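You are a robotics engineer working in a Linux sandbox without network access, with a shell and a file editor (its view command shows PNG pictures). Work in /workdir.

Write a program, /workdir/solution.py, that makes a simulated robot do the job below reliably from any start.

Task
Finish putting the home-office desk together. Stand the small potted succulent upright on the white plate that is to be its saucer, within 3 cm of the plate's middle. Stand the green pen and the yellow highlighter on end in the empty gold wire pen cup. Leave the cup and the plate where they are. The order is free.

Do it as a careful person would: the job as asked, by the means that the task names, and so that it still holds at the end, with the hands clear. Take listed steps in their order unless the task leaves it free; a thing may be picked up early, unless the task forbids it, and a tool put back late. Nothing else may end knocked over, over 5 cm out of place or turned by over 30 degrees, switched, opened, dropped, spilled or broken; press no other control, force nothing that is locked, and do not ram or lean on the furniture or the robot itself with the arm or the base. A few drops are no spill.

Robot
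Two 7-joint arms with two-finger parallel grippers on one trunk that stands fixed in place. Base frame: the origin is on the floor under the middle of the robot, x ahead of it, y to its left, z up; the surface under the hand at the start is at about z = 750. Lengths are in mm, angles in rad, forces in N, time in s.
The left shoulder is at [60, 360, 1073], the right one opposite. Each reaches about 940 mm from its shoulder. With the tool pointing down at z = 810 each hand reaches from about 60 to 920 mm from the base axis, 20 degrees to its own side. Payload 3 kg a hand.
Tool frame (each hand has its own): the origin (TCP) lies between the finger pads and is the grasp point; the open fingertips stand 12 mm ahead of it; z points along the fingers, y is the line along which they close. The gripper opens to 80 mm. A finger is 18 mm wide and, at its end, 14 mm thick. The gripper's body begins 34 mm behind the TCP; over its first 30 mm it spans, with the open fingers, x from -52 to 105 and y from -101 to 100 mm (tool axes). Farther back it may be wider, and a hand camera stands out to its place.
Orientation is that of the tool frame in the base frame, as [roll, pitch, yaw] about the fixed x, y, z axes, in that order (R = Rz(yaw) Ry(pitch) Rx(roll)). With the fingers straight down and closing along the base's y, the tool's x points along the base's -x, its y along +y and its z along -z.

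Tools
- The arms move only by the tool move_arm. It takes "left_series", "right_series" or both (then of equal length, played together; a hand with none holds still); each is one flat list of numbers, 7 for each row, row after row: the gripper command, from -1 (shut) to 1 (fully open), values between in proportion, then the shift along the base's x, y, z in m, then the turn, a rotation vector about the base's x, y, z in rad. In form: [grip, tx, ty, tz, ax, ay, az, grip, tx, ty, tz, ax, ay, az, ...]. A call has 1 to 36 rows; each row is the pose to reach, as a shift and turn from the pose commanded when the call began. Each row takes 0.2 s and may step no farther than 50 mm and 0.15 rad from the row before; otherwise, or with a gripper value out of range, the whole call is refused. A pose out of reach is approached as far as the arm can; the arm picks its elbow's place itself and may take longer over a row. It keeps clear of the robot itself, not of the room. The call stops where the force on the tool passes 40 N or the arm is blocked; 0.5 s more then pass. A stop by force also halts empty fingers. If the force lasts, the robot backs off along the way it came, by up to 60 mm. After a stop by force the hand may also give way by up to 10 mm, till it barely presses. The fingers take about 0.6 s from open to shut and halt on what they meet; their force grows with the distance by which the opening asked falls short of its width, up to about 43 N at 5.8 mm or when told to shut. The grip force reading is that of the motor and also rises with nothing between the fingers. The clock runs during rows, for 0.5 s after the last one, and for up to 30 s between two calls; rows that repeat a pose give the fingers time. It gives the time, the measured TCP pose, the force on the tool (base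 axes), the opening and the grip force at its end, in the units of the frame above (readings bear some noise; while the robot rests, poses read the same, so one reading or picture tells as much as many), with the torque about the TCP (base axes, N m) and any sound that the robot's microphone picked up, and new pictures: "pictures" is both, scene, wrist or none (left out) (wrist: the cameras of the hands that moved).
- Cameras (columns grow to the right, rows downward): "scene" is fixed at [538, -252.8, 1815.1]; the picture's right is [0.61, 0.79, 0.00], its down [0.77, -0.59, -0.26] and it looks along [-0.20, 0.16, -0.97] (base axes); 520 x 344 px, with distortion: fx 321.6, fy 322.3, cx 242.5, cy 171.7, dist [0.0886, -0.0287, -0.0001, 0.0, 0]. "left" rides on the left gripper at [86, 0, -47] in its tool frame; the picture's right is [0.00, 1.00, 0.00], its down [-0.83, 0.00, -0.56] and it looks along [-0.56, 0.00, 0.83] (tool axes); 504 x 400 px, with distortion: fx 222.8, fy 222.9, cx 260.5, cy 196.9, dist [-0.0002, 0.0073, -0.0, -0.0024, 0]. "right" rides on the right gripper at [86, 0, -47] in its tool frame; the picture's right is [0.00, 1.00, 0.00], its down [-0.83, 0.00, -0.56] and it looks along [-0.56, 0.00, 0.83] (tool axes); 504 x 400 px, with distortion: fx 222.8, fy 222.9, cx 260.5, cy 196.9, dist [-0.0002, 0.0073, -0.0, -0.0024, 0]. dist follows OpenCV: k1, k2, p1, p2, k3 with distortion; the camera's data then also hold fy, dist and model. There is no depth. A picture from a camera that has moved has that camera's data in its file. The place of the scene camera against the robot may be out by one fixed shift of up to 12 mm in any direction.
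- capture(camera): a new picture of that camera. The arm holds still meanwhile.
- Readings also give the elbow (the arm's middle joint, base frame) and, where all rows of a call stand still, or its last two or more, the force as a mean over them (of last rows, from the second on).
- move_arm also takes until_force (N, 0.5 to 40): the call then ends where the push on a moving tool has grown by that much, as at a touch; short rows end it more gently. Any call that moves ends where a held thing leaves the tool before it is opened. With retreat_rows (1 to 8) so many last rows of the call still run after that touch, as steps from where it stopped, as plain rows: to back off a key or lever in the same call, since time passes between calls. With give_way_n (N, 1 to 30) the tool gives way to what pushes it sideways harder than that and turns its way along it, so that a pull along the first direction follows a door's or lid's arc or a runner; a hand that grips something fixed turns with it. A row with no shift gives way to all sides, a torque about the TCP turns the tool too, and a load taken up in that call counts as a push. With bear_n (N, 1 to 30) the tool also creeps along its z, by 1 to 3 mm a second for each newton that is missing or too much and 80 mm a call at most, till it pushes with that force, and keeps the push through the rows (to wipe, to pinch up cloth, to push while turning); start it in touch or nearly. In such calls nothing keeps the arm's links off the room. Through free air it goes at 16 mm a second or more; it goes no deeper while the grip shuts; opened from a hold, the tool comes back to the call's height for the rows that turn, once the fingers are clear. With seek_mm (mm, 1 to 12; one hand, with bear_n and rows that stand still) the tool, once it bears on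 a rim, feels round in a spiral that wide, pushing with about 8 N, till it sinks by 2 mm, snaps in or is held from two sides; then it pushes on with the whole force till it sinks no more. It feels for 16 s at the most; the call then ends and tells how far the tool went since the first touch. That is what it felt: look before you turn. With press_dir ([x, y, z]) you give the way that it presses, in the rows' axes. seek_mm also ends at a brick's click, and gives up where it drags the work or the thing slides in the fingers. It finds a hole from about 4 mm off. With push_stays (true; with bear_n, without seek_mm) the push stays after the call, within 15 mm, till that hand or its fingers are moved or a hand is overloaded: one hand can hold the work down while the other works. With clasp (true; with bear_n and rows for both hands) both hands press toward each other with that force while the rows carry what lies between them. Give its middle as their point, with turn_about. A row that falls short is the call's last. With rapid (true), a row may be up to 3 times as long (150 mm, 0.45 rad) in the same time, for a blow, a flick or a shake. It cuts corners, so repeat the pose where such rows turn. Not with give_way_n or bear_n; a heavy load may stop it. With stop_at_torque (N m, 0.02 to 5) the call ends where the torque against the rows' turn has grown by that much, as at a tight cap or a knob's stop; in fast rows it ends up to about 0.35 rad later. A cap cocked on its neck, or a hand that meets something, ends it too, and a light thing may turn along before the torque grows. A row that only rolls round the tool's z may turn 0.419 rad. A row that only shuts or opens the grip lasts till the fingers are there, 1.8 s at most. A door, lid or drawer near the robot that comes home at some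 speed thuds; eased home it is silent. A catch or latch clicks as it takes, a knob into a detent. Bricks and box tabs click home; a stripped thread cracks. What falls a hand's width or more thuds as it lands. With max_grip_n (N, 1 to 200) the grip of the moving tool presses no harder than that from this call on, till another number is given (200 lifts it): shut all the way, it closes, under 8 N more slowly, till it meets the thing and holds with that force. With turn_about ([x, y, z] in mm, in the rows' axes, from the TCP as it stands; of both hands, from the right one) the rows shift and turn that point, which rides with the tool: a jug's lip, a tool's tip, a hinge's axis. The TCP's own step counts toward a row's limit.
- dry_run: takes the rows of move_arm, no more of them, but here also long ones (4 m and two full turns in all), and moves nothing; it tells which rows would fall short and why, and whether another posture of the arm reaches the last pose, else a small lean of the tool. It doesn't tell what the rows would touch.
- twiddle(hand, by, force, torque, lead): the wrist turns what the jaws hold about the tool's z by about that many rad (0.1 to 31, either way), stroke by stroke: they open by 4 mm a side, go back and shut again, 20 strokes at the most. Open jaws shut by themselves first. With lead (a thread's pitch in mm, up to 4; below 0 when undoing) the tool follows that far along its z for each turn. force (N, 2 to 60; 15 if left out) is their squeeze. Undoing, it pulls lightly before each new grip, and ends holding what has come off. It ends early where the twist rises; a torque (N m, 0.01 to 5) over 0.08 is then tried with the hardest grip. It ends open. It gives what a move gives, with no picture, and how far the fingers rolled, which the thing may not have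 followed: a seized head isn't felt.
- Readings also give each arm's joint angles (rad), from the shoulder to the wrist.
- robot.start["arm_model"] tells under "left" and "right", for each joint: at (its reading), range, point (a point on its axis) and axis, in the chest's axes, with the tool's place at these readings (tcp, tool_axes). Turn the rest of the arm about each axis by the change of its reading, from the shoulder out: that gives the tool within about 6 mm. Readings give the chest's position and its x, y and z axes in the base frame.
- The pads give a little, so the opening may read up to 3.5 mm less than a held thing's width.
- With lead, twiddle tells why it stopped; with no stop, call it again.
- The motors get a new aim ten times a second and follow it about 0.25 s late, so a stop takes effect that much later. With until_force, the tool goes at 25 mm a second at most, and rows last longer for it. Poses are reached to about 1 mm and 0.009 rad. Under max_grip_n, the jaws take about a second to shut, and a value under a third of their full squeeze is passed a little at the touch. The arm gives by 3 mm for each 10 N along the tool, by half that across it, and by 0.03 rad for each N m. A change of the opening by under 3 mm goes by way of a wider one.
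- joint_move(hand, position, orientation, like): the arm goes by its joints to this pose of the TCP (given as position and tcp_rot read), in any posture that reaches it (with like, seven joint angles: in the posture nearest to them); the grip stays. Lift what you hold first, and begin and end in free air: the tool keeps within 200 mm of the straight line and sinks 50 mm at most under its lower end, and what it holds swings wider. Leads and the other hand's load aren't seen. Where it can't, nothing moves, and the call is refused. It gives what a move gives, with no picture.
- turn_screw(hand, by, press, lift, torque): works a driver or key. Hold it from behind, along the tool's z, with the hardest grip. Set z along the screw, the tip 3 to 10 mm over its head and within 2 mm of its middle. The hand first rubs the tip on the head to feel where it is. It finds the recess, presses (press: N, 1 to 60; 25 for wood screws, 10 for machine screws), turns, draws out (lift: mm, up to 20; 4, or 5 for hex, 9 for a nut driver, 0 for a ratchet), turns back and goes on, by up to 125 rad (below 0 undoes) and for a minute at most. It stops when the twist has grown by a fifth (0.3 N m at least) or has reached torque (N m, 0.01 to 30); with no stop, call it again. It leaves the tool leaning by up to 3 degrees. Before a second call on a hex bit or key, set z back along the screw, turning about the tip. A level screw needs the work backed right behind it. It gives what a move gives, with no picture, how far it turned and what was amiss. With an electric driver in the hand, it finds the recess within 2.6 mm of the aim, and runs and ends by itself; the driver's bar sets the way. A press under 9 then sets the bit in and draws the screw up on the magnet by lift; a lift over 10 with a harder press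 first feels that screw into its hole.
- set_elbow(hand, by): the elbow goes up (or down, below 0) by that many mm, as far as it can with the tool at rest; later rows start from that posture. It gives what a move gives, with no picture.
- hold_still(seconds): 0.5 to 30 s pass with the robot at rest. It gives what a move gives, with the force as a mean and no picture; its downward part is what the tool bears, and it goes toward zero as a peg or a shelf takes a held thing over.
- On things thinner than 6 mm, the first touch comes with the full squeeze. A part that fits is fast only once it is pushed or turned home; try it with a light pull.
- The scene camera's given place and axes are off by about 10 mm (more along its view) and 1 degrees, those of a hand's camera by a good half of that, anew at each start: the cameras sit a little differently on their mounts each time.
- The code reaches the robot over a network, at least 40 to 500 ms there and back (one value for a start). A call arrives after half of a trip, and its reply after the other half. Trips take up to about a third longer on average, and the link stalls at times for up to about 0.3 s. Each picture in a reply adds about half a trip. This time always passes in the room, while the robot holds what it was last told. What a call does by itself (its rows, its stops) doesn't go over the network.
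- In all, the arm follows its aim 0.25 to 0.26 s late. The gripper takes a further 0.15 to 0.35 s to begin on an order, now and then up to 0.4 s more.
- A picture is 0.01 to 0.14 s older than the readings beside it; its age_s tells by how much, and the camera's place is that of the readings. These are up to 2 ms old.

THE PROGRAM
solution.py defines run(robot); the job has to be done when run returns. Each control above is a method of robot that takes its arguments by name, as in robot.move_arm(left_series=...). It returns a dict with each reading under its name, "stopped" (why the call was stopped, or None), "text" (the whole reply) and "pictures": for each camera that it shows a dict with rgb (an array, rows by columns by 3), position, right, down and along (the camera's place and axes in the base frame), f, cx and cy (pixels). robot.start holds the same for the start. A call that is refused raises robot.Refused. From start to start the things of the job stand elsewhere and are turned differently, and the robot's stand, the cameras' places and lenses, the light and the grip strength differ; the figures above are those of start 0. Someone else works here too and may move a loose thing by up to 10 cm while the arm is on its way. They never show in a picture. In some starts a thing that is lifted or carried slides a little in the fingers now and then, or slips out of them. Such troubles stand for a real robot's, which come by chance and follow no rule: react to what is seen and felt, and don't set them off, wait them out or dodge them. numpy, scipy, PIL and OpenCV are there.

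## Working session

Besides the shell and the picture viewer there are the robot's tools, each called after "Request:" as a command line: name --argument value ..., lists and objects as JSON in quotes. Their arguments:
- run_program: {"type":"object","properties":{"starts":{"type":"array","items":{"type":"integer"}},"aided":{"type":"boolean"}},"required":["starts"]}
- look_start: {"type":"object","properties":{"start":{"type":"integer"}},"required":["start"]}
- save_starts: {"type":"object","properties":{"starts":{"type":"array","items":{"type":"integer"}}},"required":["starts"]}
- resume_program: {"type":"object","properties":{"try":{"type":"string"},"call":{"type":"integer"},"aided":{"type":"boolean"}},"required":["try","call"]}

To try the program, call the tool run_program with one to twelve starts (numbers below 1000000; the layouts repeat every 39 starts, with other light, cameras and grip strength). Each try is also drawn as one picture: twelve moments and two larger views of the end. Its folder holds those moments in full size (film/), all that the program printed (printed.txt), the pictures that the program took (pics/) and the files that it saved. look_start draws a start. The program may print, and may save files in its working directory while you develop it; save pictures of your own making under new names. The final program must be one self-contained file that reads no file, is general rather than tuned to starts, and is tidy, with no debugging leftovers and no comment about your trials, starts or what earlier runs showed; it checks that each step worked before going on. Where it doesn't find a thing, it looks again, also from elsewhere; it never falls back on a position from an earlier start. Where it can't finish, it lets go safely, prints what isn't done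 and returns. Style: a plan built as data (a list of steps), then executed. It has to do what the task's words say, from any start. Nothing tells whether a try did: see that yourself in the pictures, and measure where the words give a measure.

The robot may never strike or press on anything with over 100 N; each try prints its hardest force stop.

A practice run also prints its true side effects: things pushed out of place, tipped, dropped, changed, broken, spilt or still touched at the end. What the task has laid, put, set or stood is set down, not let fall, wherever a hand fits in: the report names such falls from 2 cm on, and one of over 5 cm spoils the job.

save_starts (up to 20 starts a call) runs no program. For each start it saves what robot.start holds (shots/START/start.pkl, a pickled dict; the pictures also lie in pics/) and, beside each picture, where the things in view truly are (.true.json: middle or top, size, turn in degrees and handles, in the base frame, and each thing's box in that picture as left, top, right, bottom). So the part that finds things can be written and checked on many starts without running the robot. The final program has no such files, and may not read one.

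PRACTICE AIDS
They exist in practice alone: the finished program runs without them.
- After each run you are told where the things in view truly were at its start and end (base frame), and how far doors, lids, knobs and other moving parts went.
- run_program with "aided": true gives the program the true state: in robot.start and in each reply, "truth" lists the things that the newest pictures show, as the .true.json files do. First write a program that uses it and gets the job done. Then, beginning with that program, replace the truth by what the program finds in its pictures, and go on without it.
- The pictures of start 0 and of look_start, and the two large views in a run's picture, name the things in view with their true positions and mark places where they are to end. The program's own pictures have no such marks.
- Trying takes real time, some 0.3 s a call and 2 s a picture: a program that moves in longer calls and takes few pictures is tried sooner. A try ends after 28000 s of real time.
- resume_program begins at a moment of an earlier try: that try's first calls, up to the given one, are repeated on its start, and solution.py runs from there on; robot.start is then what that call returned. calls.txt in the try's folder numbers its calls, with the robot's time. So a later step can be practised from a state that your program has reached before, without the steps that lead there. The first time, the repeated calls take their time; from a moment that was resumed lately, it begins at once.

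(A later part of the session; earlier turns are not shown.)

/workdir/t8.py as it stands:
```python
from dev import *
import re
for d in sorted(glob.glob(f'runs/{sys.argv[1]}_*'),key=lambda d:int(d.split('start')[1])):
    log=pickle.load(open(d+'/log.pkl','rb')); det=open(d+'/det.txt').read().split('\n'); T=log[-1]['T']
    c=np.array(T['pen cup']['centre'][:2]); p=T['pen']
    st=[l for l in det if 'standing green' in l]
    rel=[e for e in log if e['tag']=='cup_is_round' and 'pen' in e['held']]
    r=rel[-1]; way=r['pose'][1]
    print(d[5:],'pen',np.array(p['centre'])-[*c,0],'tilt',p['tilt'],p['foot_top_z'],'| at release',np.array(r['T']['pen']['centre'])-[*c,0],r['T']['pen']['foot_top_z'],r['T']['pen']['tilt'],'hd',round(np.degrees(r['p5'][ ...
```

Request:
run_program --starts '[16,17,18,19,20,21,22,23,24,25]' --aided true

```text
start 16: the program ran to its end; ended at 382 s after 151 calls; force stops 0; side effects: none; picture: runs/010_start16/film.png
truly, at the start (base frame, mm): potted succulent middle [645.0, -13.0, 810.0], turned -65.0 degrees; side plate middle [498.0, -388.0, 760.0], turned -57.0 degrees; pen middle [460.0, 48.0, 755.0], turned -113.0 degrees; pen cup top [650.0, 160.0, 753.0], turned -90.0 degrees; highlighter middle [484.0, 347.0, 758.0], turned -46.0 degrees; pen cup middle [650.0, 160.0, 801.0], turned -90.0 degrees; mug middle [770.0, -170.0, 797.0], turned -120.0 degrees; stapler arm middle [816.0, -361.0, 791.0], turned to -0.0 degrees (shut 0.0, open 9.0); number pad clear key middle [774.0, 291.0, 761.0], slid to -0.0 (shut 0.0, open 2.0); number pad plus key middle [795.0, 262.0, 761.0], slid to -0.0 (shut 0.0, open 2.0); number pad dot key middle [795.0, 281.0, 761.0], slid to -0.0 (shut 0.0, open 2.0); right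 arrow key middle [774.0, 356.0, 761.0], slid to -0.0 (shut 0.0, open 2.0); number pad zero key middle [795.0, 310.0, 761.0], slid to -0.0 (shut 0.0, open 2.0); mouse middle [810.0, 140.0, 766.0], turned -90.0 degrees; stapler middle [815.0, -360.0, 766.0], turned -62.0 degrees; number pad dash key middle [815.0, 262.0, 761.0], slid to -0.0 (shut 0.0, open 2.0)
truly, at the end (base frame, mm): potted succulent middle [499.0, -391.0, 816.0], turned -65.0 degrees; side plate middle [498.0, -388.0, 760.0], turned -57.0 degrees; pen middle [648.0, 187.0, 824.0], turned -56.0 degrees; pen cup top [650.0, 160.0, 753.0], turned -90.0 degrees; highlighter middle [646.0, 158.0, 815.0], turned -55.0 degrees; rubber stamp middle [700.0, -700.0, 789.0], turned -55.0 degrees
truly, parts that move: stapler arm turns from 0 (shut) to 9 (open) degrees: -0 at the start, -0 to -0 on the way, -0 at the end; number pad clear key slides from 0 (shut) to 2 (open) mm: -0 at the start, -0 to -0 on the way, -0 at the end; number pad plus key slides from 0 (shut) to 2 (open) mm: -0 at the start, -0 to -0 on the way, -0 at the end; number pad dot key slides from 0 (shut) to 2 (open) mm: -0 at the start, -0 to -0 on the way, -0 at the end; right arrow key slides from 0 (shut) to 2 (open) mm: -0 at the start, -0 to -0 on the way, -0 at the end; number pad zero key slides from 0 (shut) to 2 (open) mm: -0 at the start, -0 to -0 on the way, -0 at the end; number pad dash key slides from 0 (shut) to 2 (open) mm: -0 at the start, -0 to -0 on the way, -0 at the end; middle desk drawer slides from 0 (shut) to 320 (open) mm: 0 at the start, 0 to 0 on the way, 0 at the end
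t 381.4 real 481

start 17: the program ran to its end; ended at 399 s after 145 calls; force stops 0; side effects: none; picture: runs/010_start17/film.png
truly, at the start (base frame, mm): potted succulent middle [518.0, -23.0, 810.0], turned 144.0 degrees; side plate middle [383.0, -389.0, 760.0], turned -85.0 degrees; pen middle [360.0, -4.0, 755.0], turned 97.0 degrees; pen cup top [550.0, 160.0, 753.0], turned -90.0 degrees; highlighter middle [447.0, 227.0, 758.0], turned -126.0 degrees; pen cup middle [550.0, 160.0, 801.0], turned -90.0 degrees; mug middle [670.0, -170.0, 797.0], turned -120.0 degrees; stapler arm middle [716.0, -361.0, 791.0], turned to -0.0 degrees (shut 0.0, open 9.0); number pad clear key middle [674.0, 291.0, 761.0], slid to -0.0 (shut 0.0, open 2.0); number pad plus key middle [695.0, 262.0, 761.0], slid to -0.0 (shut 0.0, open 2.0); number pad dot key middle [695.0, 281.0, 761.0], slid to -0.0 (shut 0.0, open 2.0); right arrow key middle [674.0, 356.0, 761.0], slid to -0.0 (shut 0.0, open 2.0); number pad zero key middle [695.0, 310.0, 761.0], slid to -0.0 (shut 0.0, open 2.0); stapler middle [715.0, -360.0, 766.0], turned -62.0 degrees; down arrow key middle [674.0, 376.0, 761.0], slid to -0.0 (shut 0.0, open 2.0); number pad dash key middle [715.0, 262.0, 761.0], slid to -0.0 (shut 0.0, open 2.0)
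truly, at the end (base frame, mm): potted succulent middle [380.0, -390.0, 816.0], turned 144.0 degrees; side plate middle [383.0, -389.0, 760.0], turned -85.0 degrees; pen middle [536.0, 184.0, 824.0], turned -60.0 degrees; pen cup top [550.0, 160.0, 753.0], turned -90.0 degrees; highlighter middle [551.0, 155.0, 815.0], turned -55.0 degrees; rubber stamp middle [600.0, -700.0, 789.0], turned -55.0 degrees; ctrl key middle [674.0, 598.0, 761.0], slid to -0.0 (shut 0.0, open 2.0); alt key middle [674.0, 573.0, 761.0], slid to -0.0 (shut 0.0, open 2.0); notebook middle [670.0, -560.0, 756.0], turned -99.0 degrees; right desk drawer middle [450.0, -555.0, 654.0], slid to 0.0 (shut 0.0, open 320.0); space key middle [674.0, 507.0, 761.0], slid to -0.0 (shut 0.0, open 2.0); ink pad middle [625.0, -800.0, 758.0], turned -90.0 degrees; shift key middle [695.0, 588.0, 761.0], slid to -0.0 (shut 0.0, open 2.0); z key middle [695.0, 556.0, 761.0], slid to -0.0 (shut 0.0, open 2.0); x key middle [695.0, 537.0, 761.0], slid to -0.0 (shut 0.0, open 2.0); c key middle [695.0, 517.0, 761.0], slid to -0.0 (shut 0.0, open 2.0)
truly, parts that move: stapler arm turns from 0 (shut) to 9 (open) degrees: -0 at the start, -0 to -0 on the way, -0 at the end; number pad clear key slides from 0 (shut) to 2 (open) mm: -0 at the start, -0 to -0 on the way, -0 at the end; number pad plus key slides from 0 (shut) to 2 (open) mm: -0 at the start, -0 to -0 on the way, -0 at the end; number pad dot key slides from 0 (shut) to 2 (open) mm: -0 at the start, -0 to -0 on the way, -0 at the end; right arrow key slides from 0 (shut) to 2 (open) mm: -0 at the start, -0 to -0 on the way, -0 at the end; number pad zero key slides from 0 (shut) to 2 (open) mm: -0 at the start, -0 to -0 on the way, -0 at the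 end; down arrow key slides from 0 (shut) to 2 (open) mm: -0 at the start, -0 to -0 on the way, -0 at the end; number pad dash key slides from 0 (shut) to 2 (open) mm: -0 at the start, -0 to -0 on the way, -0 at the end
t 398.6 real 446

start 18: the program ran to its end; ended at 375 s after 156 calls; force stops 0; side effects: none; picture: runs/010_start18/film.png
truly, at the start (base frame, mm): potted succulent middle [450.0, -128.0, 810.0], turned -130.0 degrees; side plate middle [440.0, -386.0, 760.0], turned 89.0 degrees; pen middle [421.0, -17.0, 755.0], turned 152.0 degrees; pen cup top [550.0, 160.0, 753.0], turned -90.0 degrees; highlighter middle [331.0, 219.0, 758.0], turned -4.0 degrees; pen cup middle [550.0, 160.0, 801.0], turned -90.0 degrees; number pad clear key middle [674.0, 291.0, 761.0], slid to -0.0 (shut 0.0, open 2.0); number pad plus key middle [695.0, 262.0, 761.0], slid to -0.0 (shut 0.0, open 2.0); mouse middle [710.0, 140.0, 766.0], turned -90.0 degrees; number pad dot key middle [695.0, 281.0, 761.0], slid to -0.0 (shut 0.0, open 2.0); number pad dash key middle [715.0, 262.0, 761.0], slid to -0.0 (shut 0.0, open 2.0); number pad zero key middle [695.0, 310.0, 761.0], slid to -0.0 (shut 0.0, open 2.0); number pad three key middle [715.0, 281.0, 761.0], slid to -0.0 (shut 0.0, open 2.0); left mouse button middle [740.0, 153.0, 767.0], slid to -0.0 (shut 0.0, open 1.0); number pad two key middle [715.0, 301.0, 761.0], slid to -0.0 (shut 0.0, open 2.0); number pad star key middle [736.0, 262.0, 761.0], slid to -0.0 (shut 0.0, open 2.0)
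truly, at the end (base frame, mm): potted succulent middle [438.0, -386.0, 816.0], turned -130.0 degrees; side plate middle [440.0, -386.0, 760.0], turned 89.0 degrees; pen middle [554.0, 176.0, 814.0], turned 175.0 degrees; pen cup top [550.0, 160.0, 753.0], turned -90.0 degrees; highlighter middle [548.0, 163.0, 815.0], turned -72.0 degrees; rubber stamp middle [600.0, -700.0, 789.0], turned -55.0 degrees; notebook middle [670.0, -560.0, 756.0], turned -99.0 degrees; right desk drawer middle [450.0, -555.0, 654.0], slid to 0.0 (shut 0.0, open 320.0); ink pad middle [625.0, -800.0, 758.0], turned -90.0 degrees
truly, parts that move: number pad clear key slides from 0 (shut) to 2 (open) mm: -0 at the start, -0 to -0 on the way, -0 at the end; number pad plus key slides from 0 (shut) to 2 (open) mm: -0 at the start, -0 to -0 on the way, -0 at the end; number pad dot key slides from 0 (shut) to 2 (open) mm: -0 at the start, -0 to -0 on the way, -0 at the end; number pad dash key slides from 0 (shut) to 2 (open) mm: -0 at the start, -0 to -0 on the way, -0 at the end; number pad zero key slides from 0 (shut) to 2 (open) mm: -0 at the start, -0 to -0 on the way, -0 at the end; number pad three key slides from 0 (shut) to 2 (open) mm: -0 at the start, -0 to -0 on the way, -0 at the end; left mouse button slides from 0 (shut) to 1 (open) mm: -0 at the start, -0 to -0 on the way, -0 at the end; number pad two key slides from 0 (shut) to 2 (open) mm: -0 at the start, -0 to -0 on the way, -0 at the end
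stand the succulent on the plate: the succulent has been moved
t 374.6 real 455

start 19: the program ran to its end; ended at 596 s after 249 calls; force stops 0; side effects: none; picture: runs/010_start19/film.png
truly, at the start (base frame, mm): potted succulent middle [440.0, -260.0, 810.0], turned 130.0 degrees; side plate middle [351.0, -472.0, 760.0], turned 47.0 degrees; pen cup top [500.0, 160.0, 753.0], turned -90.0 degrees; highlighter middle [423.0, 316.0, 758.0], turned 9.0 degrees; pen cup middle [500.0, 160.0, 801.0], turned -90.0 degrees; mug middle [620.0, -170.0, 797.0], turned -120.0 degrees; number pad clear key middle [624.0, 291.0, 761.0], slid to -0.0 (shut 0.0, open 2.0); number pad plus key middle [645.0, 262.0, 761.0], slid to -0.0 (shut 0.0, open 2.0); mouse middle [660.0, 140.0, 766.0], turned -90.0 degrees; number pad dot key middle [645.0, 281.0, 761.0], slid to -0.0 (shut 0.0, open 2.0); number pad dash key middle [665.0, 262.0, 761.0], slid to -0.0 (shut 0.0, open 2.0); number pad zero key middle [645.0, 310.0, 761.0], slid to -0.0 (shut 0.0, open 2.0); number pad three key middle [665.0, 281.0, 761.0], slid to -0.0 (shut 0.0, open 2.0); left mouse button middle [690.0, 153.0, 767.0], slid to -0.0 (shut 0.0, open 1.0); number pad two key middle [665.0, 301.0, 761.0], slid to -0.0 (shut 0.0, open 2.0); number pad star key middle [686.0, 262.0, 761.0], slid to -0.0 (shut 0.0, open 2.0)
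truly, at the end (base frame, mm): potted succulent middle [347.0, -474.0, 816.0], turned 131.0 degrees; side plate middle [351.0, -472.0, 760.0], turned 47.0 degrees; pen middle [491.0, 178.0, 822.0], turned -75.0 degrees; pen cup top [500.0, 160.0, 753.0], turned -90.0 degrees; highlighter middle [516.0, 158.0, 815.0], turned -5.0 degrees; rubber stamp middle [550.0, -700.0, 789.0], turned -55.0 degrees; notebook middle [620.0, -560.0, 756.0], turned -99.0 degrees; space key middle [624.0, 507.0, 761.0], slid to -0.0 (shut 0.0, open 2.0); shift key middle [645.0, 588.0, 761.0], slid to -0.0 (shut 0.0, open 2.0); ink pad middle [575.0, -800.0, 758.0], turned -90.0 degrees; caps key middle [665.0, 593.0, 761.0], slid to -0.0 (shut 0.0, open 2.0); left arrow key middle [624.0, 415.0, 761.0], slid to -0.0 (shut 0.0, open 2.0); m key middle [645.0, 439.0, 761.0], slid to -0.0 (shut 0.0, open 2.0); up arrow key middle [624.0, 395.0, 761.0], slid to -0.0 (shut 0.0, open 2.0); comma key middle [645.0, 420.0, 761.0], slid to -0.0 (shut 0.0, open 2.0); j key middle [665.0, 449.0, 761.0], slid to -0.0 (shut 0.0, open 2.0)
truly, parts that move: number pad clear key slides from 0 (shut) to 2 (open) mm: -0 at the start, -0 to -0 on the way, -0 at the end; number pad plus key slides from 0 (shut) to 2 (open) mm: -0 at the start, -0 to -0 on the way, -0 at the end; number pad dot key slides from 0 (shut) to 2 (open) mm: -0 at the start, -0 to -0 on the way, -0 at the end; number pad dash key slides from 0 (shut) to 2 (open) mm: -0 at the start, -0 to -0 on the way, -0 at the end; number pad zero key slides from 0 (shut) to 2 (open) mm: -0 at the start, -0 to -0 on the way, -0 at the end; number pad three key slides from 0 (shut) to 2 (open) mm: -0 at the start, -0 to -0 on the way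, -0 at the end; left mouse button slides from 0 (shut) to 1 (open) mm: -0 at the start, -0 to -0 on the way, -0 at the end; number pad two key slides from 0 (shut) to 2 (open) mm: -0 at the start, -0 to -0 on the way, -0 at the end
stand the highlighter in the cup: the yellow highlighter is not where it was
194 r n=8 [ 516.4  144.4 1013.9    4.7   -0.9] err [-0.2  1.6 -0.3] w 0.0 F [0.  0.1 0.1] q [-0.11  0.49  1.    2.03  0.82  0.31 -1.6 ] dq 0.03 stopped in row 8 (right ha
stand the highlighter in the cup: right hand: stopped in row 8 (right hand): the held thing left the tool; the commanded pose is now the measured one
262 l n=6 [540.2 364.1 805.2   4.4   0.5] err [-0.3 -0.1  0.3] w 0.1 F [ 0.4 -0.4  0. ] q [-0.05  0.41 -0.07  2.26  0.68  0.82  0.57] dq 0.0 stopped in row 6 (left hand):
stand the highlighter in the cup: left hand: stopped in row 6 (left hand): the held thing left the tool; the commanded pose is now the measured one
439 l n=27 [ 428.   159.6 1010.     1.6   -0.2] err [38.8 70.  -0.7] w 0.0 F [-0.2  0.5  0.3] q [ 0.3  -0.24  0.02  2.5  -0.02  0.96 -0.29] dq 0.92 stopped in row 18 (lef
stand the highlighter in the cup: left hand: stopped in row 18 (left hand): the held thing left the tool; the commanded pose is now the measured one
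t 595.9 real 755

start 20: the program ran to its end; ended at 520 s after 217 calls; force stops 0; side effects: none; picture: runs/010_start20/film.png
truly, at the start (base frame, mm): potted succulent middle [328.0, -74.0, 810.0], turned 43.0 degrees; side plate middle [418.0, -388.0, 760.0], turned 76.0 degrees; pen middle [414.0, 29.0, 755.0], turned -97.0 degrees; pen cup top [550.0, 160.0, 753.0], turned -90.0 degrees; highlighter middle [457.0, 346.0, 758.0], turned -93.0 degrees; mug middle [670.0, -170.0, 797.0], turned -120.0 degrees; pen cup middle [550.0, 160.0, 801.0], turned -90.0 degrees; stapler arm middle [716.0, -361.0, 791.0], turned to -0.0 degrees (shut 0.0, open 9.0); whiteboard eraser middle [660.0, 25.0, 764.0], turned -66.0 degrees; stapler middle [715.0, -360.0, 766.0], turned -62.0 degrees; label feed button middle [808.0, -48.0, 790.0], slid to -0.0 (shut 0.0, open 2.0); number pad clear key middle [674.0, 291.0, 761.0], slid to -0.0 (shut 0.0, open 2.0); number pad plus key middle [695.0, 262.0, 761.0], slid to -0.0 (shut 0.0, open 2.0); mouse middle [710.0, 140.0, 766.0], turned -90.0 degrees; number pad dot key middle [695.0, 281.0, 761.0], slid to -0.0 (shut 0.0, open 2.0); number pad zero key middle [695.0, 310.0, 761.0], slid to -0.0 (shut 0.0, open 2.0)
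truly, at the end (base frame, mm): potted succulent middle [416.0, -388.0, 816.0], turned 43.0 degrees; side plate middle [418.0, -388.0, 760.0], turned 76.0 degrees; pen middle [544.0, 181.0, 822.0], turned 105.0 degrees; pen cup top [550.0, 160.0, 753.0], turned -90.0 degrees; highlighter middle [568.0, 149.0, 815.0], turned -50.0 degrees; rubber stamp middle [600.0, -700.0, 789.0], turned -55.0 degrees; ctrl key middle [674.0, 598.0, 761.0], slid to -0.0 (shut 0.0, open 2.0); notebook middle [670.0, -560.0, 756.0], turned -99.0 degrees; alt key middle [674.0, 573.0, 761.0], slid to -0.0 (shut 0.0, open 2.0); right desk drawer middle [450.0, -555.0, 654.0], slid to 0.0 (shut 0.0, open 320.0); space key middle [674.0, 507.0, 761.0], slid to -0.0 (shut 0.0, open 2.0); ink pad middle [625.0, -800.0, 758.0], turned -90.0 degrees; shift key middle [695.0, 588.0, 761.0], slid to -0.0 (shut 0.0, open 2.0); z key middle [695.0, 556.0, 761.0], slid to -0.0 (shut 0.0, open 2.0); x key middle [695.0, 537.0, 761.0], slid to -0.0 (shut 0.0, open 2.0); c key middle [695.0, 517.0, 761.0], slid to -0.0 (shut 0.0, open 2.0)
truly, parts that move: stapler arm turns from 0 (shut) to 9 (open) degrees: -0 at the start, -0 to -0 on the way, -0 at the end; label feed button slides from 0 (shut) to 2 (open) mm: -0 at the start, -0 to -0 on the way, -0 at the end; number pad clear key slides from 0 (shut) to 2 (open) mm: -0 at the start, -0 to -0 on the way, -0 at the end; number pad plus key slides from 0 (shut) to 2 (open) mm: -0 at the start, -0 to -0 on the way, -0 at the end; number pad dot key slides from 0 (shut) to 2 (open) mm: -0 at the start, -0 to -0 on the way, -0 at the end; number pad zero key slides from 0 (shut) to 2 (open) mm: -0 at the start, -0 to -0 on the way, -0 at the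 end; number pad dash key slides from 0 (shut) to 2 (open) mm: -0 at the start, -0 to -0 on the way, -0 at the end; right arrow key slides from 0 (shut) to 2 (open) mm: -0 at the start, -0 to -0 on the way, -0 at the end
stand the highlighter in the cup: the yellow highlighter is not where it was
177 l n=6 [366.1 281.4 805.2   1.5   0.5] err [ 0.2 -0.3 -0.5] w 0.0 F [0.3 0.6 1.4] q [ 0.2   0.11  0.16  2.79 -0.96  0.62 -0.4 ] dq 0.0 stopped in row 6 (left hand): th
stand the highlighter in the cup: left hand: stopped in row 6 (left hand): the held thing left the tool; the commanded pose is now the measured one
248 l n=24 [ 491.   123.8 1010.     2.1   -0.2] err [-29.3  66.5   0.7] w 0.1 F [ 0.7  0.1 -0.5] q [ 0.19 -0.23  0.2   2.48  0.05  0.95 -0.04] dq 0.64 stopped in row 18 (
stand the highlighter in the cup: left hand: stopped in row 18 (left hand): the held thing left the tool; the commanded pose is now the measured one
t 520.0 real 616

start 21: the program ran to its end; ended at 402 s after 146 calls; force stops 0; side effects: none; picture: runs/010_start21/film.png
truly, at the start (base frame, mm): potted succulent middle [513.0, -150.0, 810.0], turned -165.0 degrees; side plate middle [474.0, -362.0, 760.0], turned -93.0 degrees; pen middle [458.0, 32.0, 755.0], turned -27.0 degrees; pen cup top [600.0, 160.0, 753.0], turned -90.0 degrees; highlighter middle [568.0, 266.0, 758.0], turned -138.0 degrees; pen cup middle [600.0, 160.0, 801.0], turned -90.0 degrees; mug middle [720.0, -170.0, 797.0], turned -120.0 degrees; stapler arm middle [766.0, -361.0, 791.0], turned to -0.0 degrees (shut 0.0, open 9.0); number pad clear key middle [724.0, 291.0, 761.0], slid to -0.0 (shut 0.0, open 2.0); number pad plus key middle [745.0, 262.0, 761.0], slid to -0.0 (shut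 0.0, open 2.0); number pad dot key middle [745.0, 281.0, 761.0], slid to -0.0 (shut 0.0, open 2.0); mouse middle [760.0, 140.0, 766.0], turned -90.0 degrees; number pad zero key middle [745.0, 310.0, 761.0], slid to -0.0 (shut 0.0, open 2.0); right arrow key middle [724.0, 356.0, 761.0], slid to -0.0 (shut 0.0, open 2.0); number pad dash key middle [765.0, 262.0, 761.0], slid to -0.0 (shut 0.0, open 2.0); number pad three key middle [765.0, 281.0, 761.0], slid to -0.0 (shut 0.0, open 2.0)
truly, at the end (base frame, mm): potted succulent middle [472.0, -363.0, 816.0], turned -165.0 degrees; side plate middle [474.0, -362.0, 760.0], turned -93.0 degrees; pen middle [595.0, 146.0, 808.0], turned -28.0 degrees; pen cup top [600.0, 160.0, 753.0], turned -90.0 degrees; highlighter middle [597.0, 162.0, 815.0], turned -71.0 degrees; rubber stamp middle [650.0, -700.0, 789.0], turned -55.0 degrees; right desk drawer middle [500.0, -555.0, 654.0], slid to 0.0 (shut 0.0, open 320.0)
truly, parts that move: stapler arm turns from 0 (shut) to 9 (open) degrees: -0 at the start, -0 to -0 on the way, -0 at the end; number pad clear key slides from 0 (shut) to 2 (open) mm: -0 at the start, -0 to -0 on the way, -0 at the end; number pad plus key slides from 0 (shut) to 2 (open) mm: -0 at the start, -0 to -0 on the way, -0 at the end; number pad dot key slides from 0 (shut) to 2 (open) mm: -0 at the start, -0 to -0 on the way, -0 at the end; number pad zero key slides from 0 (shut) to 2 (open) mm: -0 at the start, -0 to -0 on the way, -0 at the end; right arrow key slides from 0 (shut) to 2 (open) mm: -0 at the start, -0 to -0 on the way, -0 at the end; number pad dash key slides from 0 (shut) to 2 (open) mm: -0 at the start, -0 to -0 on the way, -0 at the end; number pad three key slides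 from 0 (shut) to 2 (open) mm: -0 at the start, -0 to -0 on the way, -0 at the end
t 402.0 real 468

start 22: the program ran to its end; ended at 374 s after 146 calls; force stops 0; side effects: none; picture: runs/010_start22/film.png
truly, at the start (base frame, mm): potted succulent middle [440.0, -35.0, 810.0], turned 26.0 degrees; side plate middle [436.0, -356.0, 760.0], turned 43.0 degrees; pen middle [416.0, 54.0, 755.0], turned 12.0 degrees; pen cup top [600.0, 160.0, 753.0], turned -90.0 degrees; highlighter middle [551.0, 240.0, 758.0], turned -13.0 degrees; mug middle [720.0, -170.0, 797.0], turned -120.0 degrees; pen cup middle [600.0, 160.0, 801.0], turned -90.0 degrees; stapler arm middle [766.0, -361.0, 791.0], turned to -0.0 degrees (shut 0.0, open 9.0); number pad clear key middle [724.0, 291.0, 761.0], slid to -0.0 (shut 0.0, open 2.0); right arrow key middle [724.0, 356.0, 761.0], slid to -0.0 (shut 0.0, open 2.0); down arrow key middle [724.0, 376.0, 761.0], slid to -0.0 (shut 0.0, open 2.0); number pad dot key middle [745.0, 281.0, 761.0], slid to -0.0 (shut 0.0, open 2.0); number pad zero key middle [745.0, 310.0, 761.0], slid to -0.0 (shut 0.0, open 2.0); number pad plus key middle [745.0, 262.0, 761.0], slid to -0.0 (shut 0.0, open 2.0); up arrow key middle [724.0, 395.0, 761.0], slid to -0.0 (shut 0.0, open 2.0); stapler middle [765.0, -360.0, 766.0], turned -62.0 degrees
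truly, at the end (base frame, mm): potted succulent middle [431.0, -356.0, 816.0], turned 26.0 degrees; side plate middle [436.0, -356.0, 760.0], turned 43.0 degrees; pen middle [595.0, 169.0, 808.0], turned -166.0 degrees; pen cup top [600.0, 160.0, 753.0], turned -90.0 degrees; highlighter middle [605.0, 143.0, 814.0], turned 106.0 degrees; rubber stamp middle [650.0, -700.0, 789.0], turned -55.0 degrees; right desk drawer middle [500.0, -555.0, 654.0], slid to 0.0 (shut 0.0, open 320.0)
truly, parts that move: stapler arm turns from 0 (shut) to 9 (open) degrees: -0 at the start, -0 to -0 on the way, -0 at the end; number pad clear key slides from 0 (shut) to 2 (open) mm: -0 at the start, -0 to -0 on the way, -0 at the end; right arrow key slides from 0 (shut) to 2 (open) mm: -0 at the start, -0 to -0 on the way, -0 at the end; down arrow key slides from 0 (shut) to 2 (open) mm: -0 at the start, -0 to -0 on the way, -0 at the end; number pad dot key slides from 0 (shut) to 2 (open) mm: -0 at the start, -0 to -0 on the way, -0 at the end; number pad zero key slides from 0 (shut) to 2 (open) mm: -0 at the start, -0 to -0 on the way, -0 at the end; number pad plus key slides from 0 (shut) to 2 (open) mm: -0 at the start, -0 to -0 on the way, -0 at the end; up arrow key slides from 0 (shut) to 2 (open) mm: -0 at the start, -0 to -0 on the way, -0 at the end
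t 373.9 real 432

start 23: the program ran to its end; ended at 341 s after 148 calls; force stops 0; side effects: none; picture: runs/010_start23/film.png
truly, at the start (base frame, mm): potted succulent middle [453.0, 20.0, 810.0], turned 93.0 degrees; side plate middle [359.0, -300.0, 760.0], turned 29.0 degrees; pen middle [364.0, -1.0, 755.0], turned -72.0 degrees; pen cup top [500.0, 160.0, 753.0], turned -90.0 degrees; highlighter middle [395.0, 247.0, 758.0], turned -126.0 degrees; right arrow key middle [624.0, 356.0, 761.0], slid to -0.0 (shut 0.0, open 2.0); down arrow key middle [624.0, 376.0, 761.0], slid to -0.0 (shut 0.0, open 2.0); right shift key middle [645.0, 359.0, 761.0], slid to -0.0 (shut 0.0, open 2.0); up arrow key middle [624.0, 395.0, 761.0], slid to -0.0 (shut 0.0, open 2.0); number pad clear key middle [624.0, 291.0, 761.0], slid to -0.0 (shut 0.0, open 2.0); number pad zero key middle [645.0, 310.0, 761.0], slid to -0.0 (shut 0.0, open 2.0); slash key middle [645.0, 381.0, 761.0], slid to -0.0 (shut 0.0, open 2.0); left arrow key middle [624.0, 415.0, 761.0], slid to -0.0 (shut 0.0, open 2.0); dot key middle [645.0, 400.0, 761.0], slid to -0.0 (shut 0.0, open 2.0); number pad one key middle [665.0, 320.0, 761.0], slid to -0.0 (shut 0.0, open 2.0); enter key middle [665.0, 373.0, 761.0], slid to -0.0 (shut 0.0, open 2.0)
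truly, at the end (base frame, mm): potted succulent middle [361.0, -302.0, 816.0], turned 93.0 degrees; side plate middle [359.0, -300.0, 760.0], turned 29.0 degrees; pen middle [508.0, 147.0, 814.0], turned -159.0 degrees; pen cup top [500.0, 160.0, 753.0], turned -90.0 degrees; highlighter middle [502.0, 158.0, 815.0], turned -83.0 degrees; rubber stamp middle [550.0, -700.0, 789.0], turned -55.0 degrees; notebook middle [620.0, -560.0, 756.0], turned -99.0 degrees; space key middle [624.0, 507.0, 761.0], slid to -0.0 (shut 0.0, open 2.0); ink pad middle [575.0, -800.0, 758.0], turned -90.0 degrees; b key middle [645.0, 478.0, 761.0], slid to -0.0 (shut 0.0, open 2.0); print key middle [624.0, 439.0, 761.0], slid to -0.0 (shut 0.0, open 2.0); n key middle [645.0, 459.0, 761.0], slid to -0.0 (shut 0.0, open 2.0); left arrow key middle [624.0, 415.0, 761.0], slid to -0.0 (shut 0.0, open 2.0); m key middle [645.0, 439.0, 761.0], slid to -0.0 (shut 0.0, open 2.0); h key middle [665.0, 468.0, 761.0], slid to -0.0 (shut 0.0, open 2.0); up arrow key middle [624.0, 395.0, 761.0], slid to -0.0 (shut 0.0, open 2.0)
truly, parts that move: right arrow key slides from 0 (shut) to 2 (open) mm: -0 at the start, -0 to -0 on the way, -0 at the end; down arrow key slides from 0 (shut) to 2 (open) mm: -0 at the start, -0 to -0 on the way, -0 at the end; right shift key slides from 0 (shut) to 2 (open) mm: -0 at the start, -0 to -0 on the way, -0 at the end; up arrow key slides from 0 (shut) to 2 (open) mm: -0 at the start, -0 to -0 on the way, -0 at the end; number pad clear key slides from 0 (shut) to 2 (open) mm: -0 at the start, -0 to -0 on the way, -0 at the end; number pad zero key slides from 0 (shut) to 2 (open) mm: -0 at the start, -0 to -0 on the way, -0 at the end; slash key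 slides from 0 (shut) to 2 (open) mm: -0 at the start, -0 to -0 on the way, -0 at the end; left arrow key slides from 0 (shut) to 2 (open) mm: -0 at the start, -0 to -0 on the way, -0 at the end
t 340.7 real 426

start 24: the program ran to its end; ended at 435 s after 157 calls; force stops 0; side effects: none; picture: runs/010_start24/film.png
truly, at the start (base frame, mm): potted succulent middle [359.0, -114.0, 810.0], turned -45.0 degrees; side plate middle [441.0, -322.0, 760.0], turned -18.0 degrees; pen middle [420.0, 36.0, 755.0], turned -63.0 degrees; pen cup top [550.0, 160.0, 753.0], turned -90.0 degrees; highlighter middle [563.0, 295.0, 758.0], turned -96.0 degrees; mug middle [670.0, -170.0, 797.0], turned -120.0 degrees; stapler arm middle [716.0, -361.0, 791.0], turned to -0.0 degrees (shut 0.0, open 9.0); pen cup middle [550.0, 160.0, 801.0], turned -90.0 degrees; stapler middle [715.0, -360.0, 766.0], turned -62.0 degrees; number pad clear key middle [674.0, 291.0, 761.0], slid to -0.0 (shut 0.0, open 2.0); number pad plus key middle [695.0, 262.0, 761.0], slid to -0.0 (shut 0.0, open 2.0); number pad dot key middle [695.0, 281.0, 761.0], slid to -0.0 (shut 0.0, open 2.0); whiteboard eraser middle [660.0, 25.0, 764.0], turned -66.0 degrees; number pad zero key middle [695.0, 310.0, 761.0], slid to -0.0 (shut 0.0, open 2.0); right arrow key middle [674.0, 356.0, 761.0], slid to -0.0 (shut 0.0, open 2.0); down arrow key middle [674.0, 376.0, 761.0], slid to -0.0 (shut 0.0, open 2.0)
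truly, at the end (base frame, mm): potted succulent middle [439.0, -323.0, 816.0], turned -49.0 degrees; side plate middle [441.0, -322.0, 760.0], turned -18.0 degrees; pen middle [556.0, 154.0, 809.0], turned -133.0 degrees; pen cup top [550.0, 160.0, 753.0], turned -90.0 degrees; highlighter middle [548.0, 163.0, 815.0], turned -66.0 degrees; rubber stamp middle [600.0, -700.0, 789.0], turned -55.0 degrees; notebook middle [670.0, -560.0, 756.0], turned -99.0 degrees; space key middle [674.0, 507.0, 761.0], slid to -0.0 (shut 0.0, open 2.0); ink pad middle [625.0, -800.0, 758.0], turned -90.0 degrees; c key middle [695.0, 517.0, 761.0], slid to -0.0 (shut 0.0, open 2.0); v key middle [695.0, 498.0, 761.0], slid to -0.0 (shut 0.0, open 2.0)
truly, parts that move: stapler arm turns from 0 (shut) to 9 (open) degrees: -0 at the start, -0 to -0 on the way, -0 at the end; number pad clear key slides from 0 (shut) to 2 (open) mm: -0 at the start, -0 to -0 on the way, -0 at the end; number pad plus key slides from 0 (shut) to 2 (open) mm: -0 at the start, -0 to -0 on the way, -0 at the end; number pad dot key slides from 0 (shut) to 2 (open) mm: -0 at the start, -0 to -0 on the way, -0 at the end; number pad zero key slides from 0 (shut) to 2 (open) mm: -0 at the start, -0 to -0 on the way, -0 at the end; right arrow key slides from 0 (shut) to 2 (open) mm: -0 at the start, -0 to -0 on the way, -0 at the end; down arrow key slides from 0 (shut) to 2 (open) mm: -0 at the start, -0 to -0 on the way, -0 at the end; number pad dash key slides from 0 (shut) to 2 (open) mm: -0 at the start, -0 to -0 on the way, -0 at the end
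stand the succulent on the plate: the succulent has been moved
t 435.1 real 501

start 25: the program ran to its end; ended at 453 s after 185 calls; force stops 0; side effects: none; picture: runs/010_start25/film.png
truly, at the start (base frame, mm): potted succulent middle [370.0, 106.0, 810.0], turned 70.0 degrees; side plate middle [396.0, -410.0, 760.0], turned -145.0 degrees; pen middle [394.0, 4.0, 755.0], turned 27.0 degrees; pen cup top [550.0, 160.0, 753.0], turned -90.0 degrees; highlighter middle [325.0, 252.0, 758.0], turned 93.0 degrees; pen cup middle [550.0, 160.0, 801.0], turned -90.0 degrees; number pad clear key middle [674.0, 291.0, 761.0], slid to -0.0 (shut 0.0, open 2.0); right arrow key middle [674.0, 356.0, 761.0], slid to -0.0 (shut 0.0, open 2.0); down arrow key middle [674.0, 376.0, 761.0], slid to -0.0 (shut 0.0, open 2.0); number pad zero key middle [695.0, 310.0, 761.0], slid to -0.0 (shut 0.0, open 2.0); number pad dot key middle [695.0, 281.0, 761.0], slid to -0.0 (shut 0.0, open 2.0); up arrow key middle [674.0, 395.0, 761.0], slid to -0.0 (shut 0.0, open 2.0); number pad plus key middle [695.0, 262.0, 761.0], slid to -0.0 (shut 0.0, open 2.0); right shift key middle [695.0, 359.0, 761.0], slid to -0.0 (shut 0.0, open 2.0); left arrow key middle [674.0, 415.0, 761.0], slid to -0.0 (shut 0.0, open 2.0); slash key middle [695.0, 381.0, 761.0], slid to -0.0 (shut 0.0, open 2.0)
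truly, at the end (base frame, mm): potted succulent middle [397.0, -412.0, 816.0], turned 72.0 degrees; side plate middle [396.0, -410.0, 760.0], turned -145.0 degrees; pen middle [547.0, 170.0, 808.0], turned -174.0 degrees; pen cup top [550.0, 160.0, 753.0], turned -90.0 degrees; highlighter middle [551.0, 159.0, 815.0], turned 76.0 degrees; rubber stamp middle [600.0, -700.0, 789.0], turned -55.0 degrees; ctrl key middle [674.0, 598.0, 761.0], slid to -0.0 (shut 0.0, open 2.0); alt key middle [674.0, 573.0, 761.0], slid to -0.0 (shut 0.0, open 2.0); notebook middle [670.0, -560.0, 756.0], turned -99.0 degrees; space key middle [674.0, 507.0, 761.0], slid to -0.0 (shut 0.0, open 2.0); ink pad middle [625.0, -800.0, 758.0], turned -90.0 degrees; shift key middle [695.0, 588.0, 761.0], slid to -0.0 (shut 0.0, open 2.0); caps key middle [715.0, 593.0, 761.0], slid to -0.0 (shut 0.0, open 2.0)
truly, parts that move: number pad clear key slides from 0 (shut) to 2 (open) mm: -0 at the start, -0 to -0 on the way, -0 at the end; right arrow key slides from 0 (shut) to 2 (open) mm: -0 at the start, -0 to -0 on the way, -0 at the end; down arrow key slides from 0 (shut) to 2 (open) mm: -0 at the start, -0 to -0 on the way, -0 at the end; number pad zero key slides from 0 (shut) to 2 (open) mm: -0 at the start, -0 to -0 on the way, -0 at the end; number pad dot key slides from 0 (shut) to 2 (open) mm: -0 at the start, -0 to -0 on the way, -0 at the end; up arrow key slides from 0 (shut) to 2 (open) mm: -0 at the start, -0 to -0 on the way, -0 at the end; number pad plus key slides from 0 (shut) to 2 (open) mm: -0 at the start, -0 to -0 on the way, -0 at the end; right shift key slides from 0 (shut) to 2 (open) mm: -0 at the start, -0 to -0 on the way, -0 at the end
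stand the succulent on the plate: the succulent has been moved
298 l n=17 [ 488.3  126.5 1010.     2.1   -0.2] err [-27.3 -29.5   1.6] w 0.0 F [ 0.2 -1.2 -0.3] q [ 0.53 -0.14  0.04  2.41  0.07  0.84 -0.86] dq 0.21 stopped in row 14 (
stand the pen in the cup: left hand: stopped in row 14 (left hand): the held thing left the tool; the commanded pose is now the measured one
t 452.9 real 555
```

```bash
cd /workdir && python t8.py 010 | cut -c5-; grep -h "standing y" runs/010_start19/det.txt runs/010_start20/det.txt | awk '{printf "%s ", $NF}'; echo; grep -h " slid" runs/010*/det.txt | cut -c1-90 | awk 'NR<40'
```

```text
start16 pen [ -2.  27. 824.] tilt 99 [753.0, 895.0] | at release [  0.  24. 825.] [754.0, 896.0] 95 hd 120 |  [646.93 178.17 753.  ] [643.18 194.97 893.95] 0.57 | ['0.76', '0.76'] ['T', 'T']
start17 pen [-14.  24. 824.] tilt 99 [753.0, 895.0] | at release [-12.  20. 825.] [754.0, 896.0] 95 hd 120 |  [550.85 154.56 753.  ] [527.76 201.97 884.84] 0.48 | ['0.78', '0.75'] ['T', 'T']
start18 pen [  4.  16. 814.] tilt 62 [750.0, 878.0] | at release [-22.  15. 825.] [754.0, 896.0] 95 hd 120 |  [517.38 179.95 753.  ] [589.89 172.26 874.85] 0.63 | ['0.77', '0.72'] ['T', 'T']
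start19 pen [ -9.  18. 822.] tilt 86 [752.0, 891.0] | at release [ -1.   8. 825.] [754.0, 896.0] 95 hd 90 |  [494.73 155.47 753.  ] [489.17 203.77 886.42] 0.69 | ['0.29', '0.27', '0.30', '0.26', '0.82'] ['T', 'T']
start20 pen [ -6.  21. 822.] tilt 108 [752.0, 891.0] | at release [  0.   5. 825.] [754.0, 896.0] 95 hd 90 |  [555.92 160.53 753.  ] [540.47 200.98 888.24] 0.46 | ['0.29', '0.32', '0.31', '0.75'] ['T', 'T']
start21 pen [ -5. -14. 808.] tilt 56 [747.0, 870.0] | at release [ 11. -19. 825.] [754.0, 896.0] 94 hd 270 |  [625.2  133.77 753.  ] [555.12 167.9  871.69] 0.46 | ['0.87', '0.70'] ['T', 'T']
start22 pen [ -5.   9. 808.] tilt 61 [746.0, 869.0] | at release [-22.   7. 826.] [755.0, 897.0] 95 hd 120 |  [562.75 159.61 753.  ] [638.04 178.98 871.83] 0.68 | ['0.87', '0.83'] ['T', 'T']
start23 pen [  8. -13. 814.] tilt 57 [751.0, 876.0] | at release [-15. -20. 825.] [754.0, 896.0] 95 hd 270 |  [472.81 134.   753.  ] [542.3  159.84 874.11] 0.58 | ['0.85', '0.80'] ['T', 'T']
start24 pen [  6.  -6. 809.] tilt 56 [748.0, 870.0] | at release [-13. -21. 825.] [754.0, 896.0] 94 hd 270 |  [531.71 126.95 753.  ] [584.62 183.78 871.89] 0.63 | ['0.85', '0.85'] ['T', 'T']
start25 pen [ -3.  10. 808.] tilt 125 [747.0, 869.0] | at release [-24.   7. 825.] [753.0, 896.0] 87 hd 120 |  [512.47 167.79 753.  ] [587.83 176.91 873.  ] 0.73 | ['0.86', '0.85', '0.78'] ['T', 'T']
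0.29 0.27 0.30 0.26 0.82 0.29 0.32 0.31 0.75 
24 slid [-0.45  0.   -0.25  0.23  0.   -1.5 ] 1.00 w 16.1
42 slid [ 0.2   0.    0.08  0.29  0.   -0.2 ] 1.01 w 10.8
22 slid [ 0.07  0.   -0.18  1.37  0.   -1.86] 1.11 w 15.9
40 slid [-0.15  0.   -0.06 -0.12  0.   -0.15] 0.89 w 10.8
26 slid [-0.06  0.   -0.2   0.39  0.   -1.  ] 0.96 w 15.7
44 slid [-0.28  0.   -0.34 -0.39  0.    0.02] 0.89 w 11.1
26 slid [-0.08  0.   -0.29 -6.28  0.    7.11] 0.85 w 15.1
49 slid [ 0.37  0.   -0.01  0.04  0.    1.02] 0.81 w 11.0
77 slid [-0.11  0.   -0.26 -2.43  0.    3.81] 0.92 w 15.0
46 slid [-0.55  0.   -0.07 -0.5   0.   -0.21] 0.93 w 7.9
64 slid [-7.41  0.   14.62  3.23  0.   -1.7 ] 0.94 w 15.9
66 slid [-7.37  0.   14.62  3.29  0.   -1.73] 0.93 w 15.9
22 slid [-0.08  0.    0.54 -0.05  0.    0.47] 1.17 w 14.7
40 slid [0.13 0.   0.19 0.11 0.   0.27] 0.84 w 11.1
22 slid [-0.69  0.    1.29  0.37  0.   -0.69] 0.98 w 14.7
40 slid [ 0.13  0.    0.2   0.27  0.   -0.26] 0.97 w 10.9
23 slid [-0.03  0.    0.78  1.7   0.   -1.56] 1.10 w 15.0
41 slid [-1.67  0.   -0.52 -1.76  0.   -0.23] 0.87 w 11.0
26 slid [-0.38  0.    0.02  0.49  0.   -1.6 ] 1.25 w 15.0
44 slid [-0.9   0.   -0.43 -1.26  0.    0.73] 0.73 w 10.8
26 slid [1.11 0.   0.68 0.45 0.   1.87] 1.00 w 15.0
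54 slid [ 2.99  0.    1.22  3.58  0.   -0.73] 0.86 w 9.1
```

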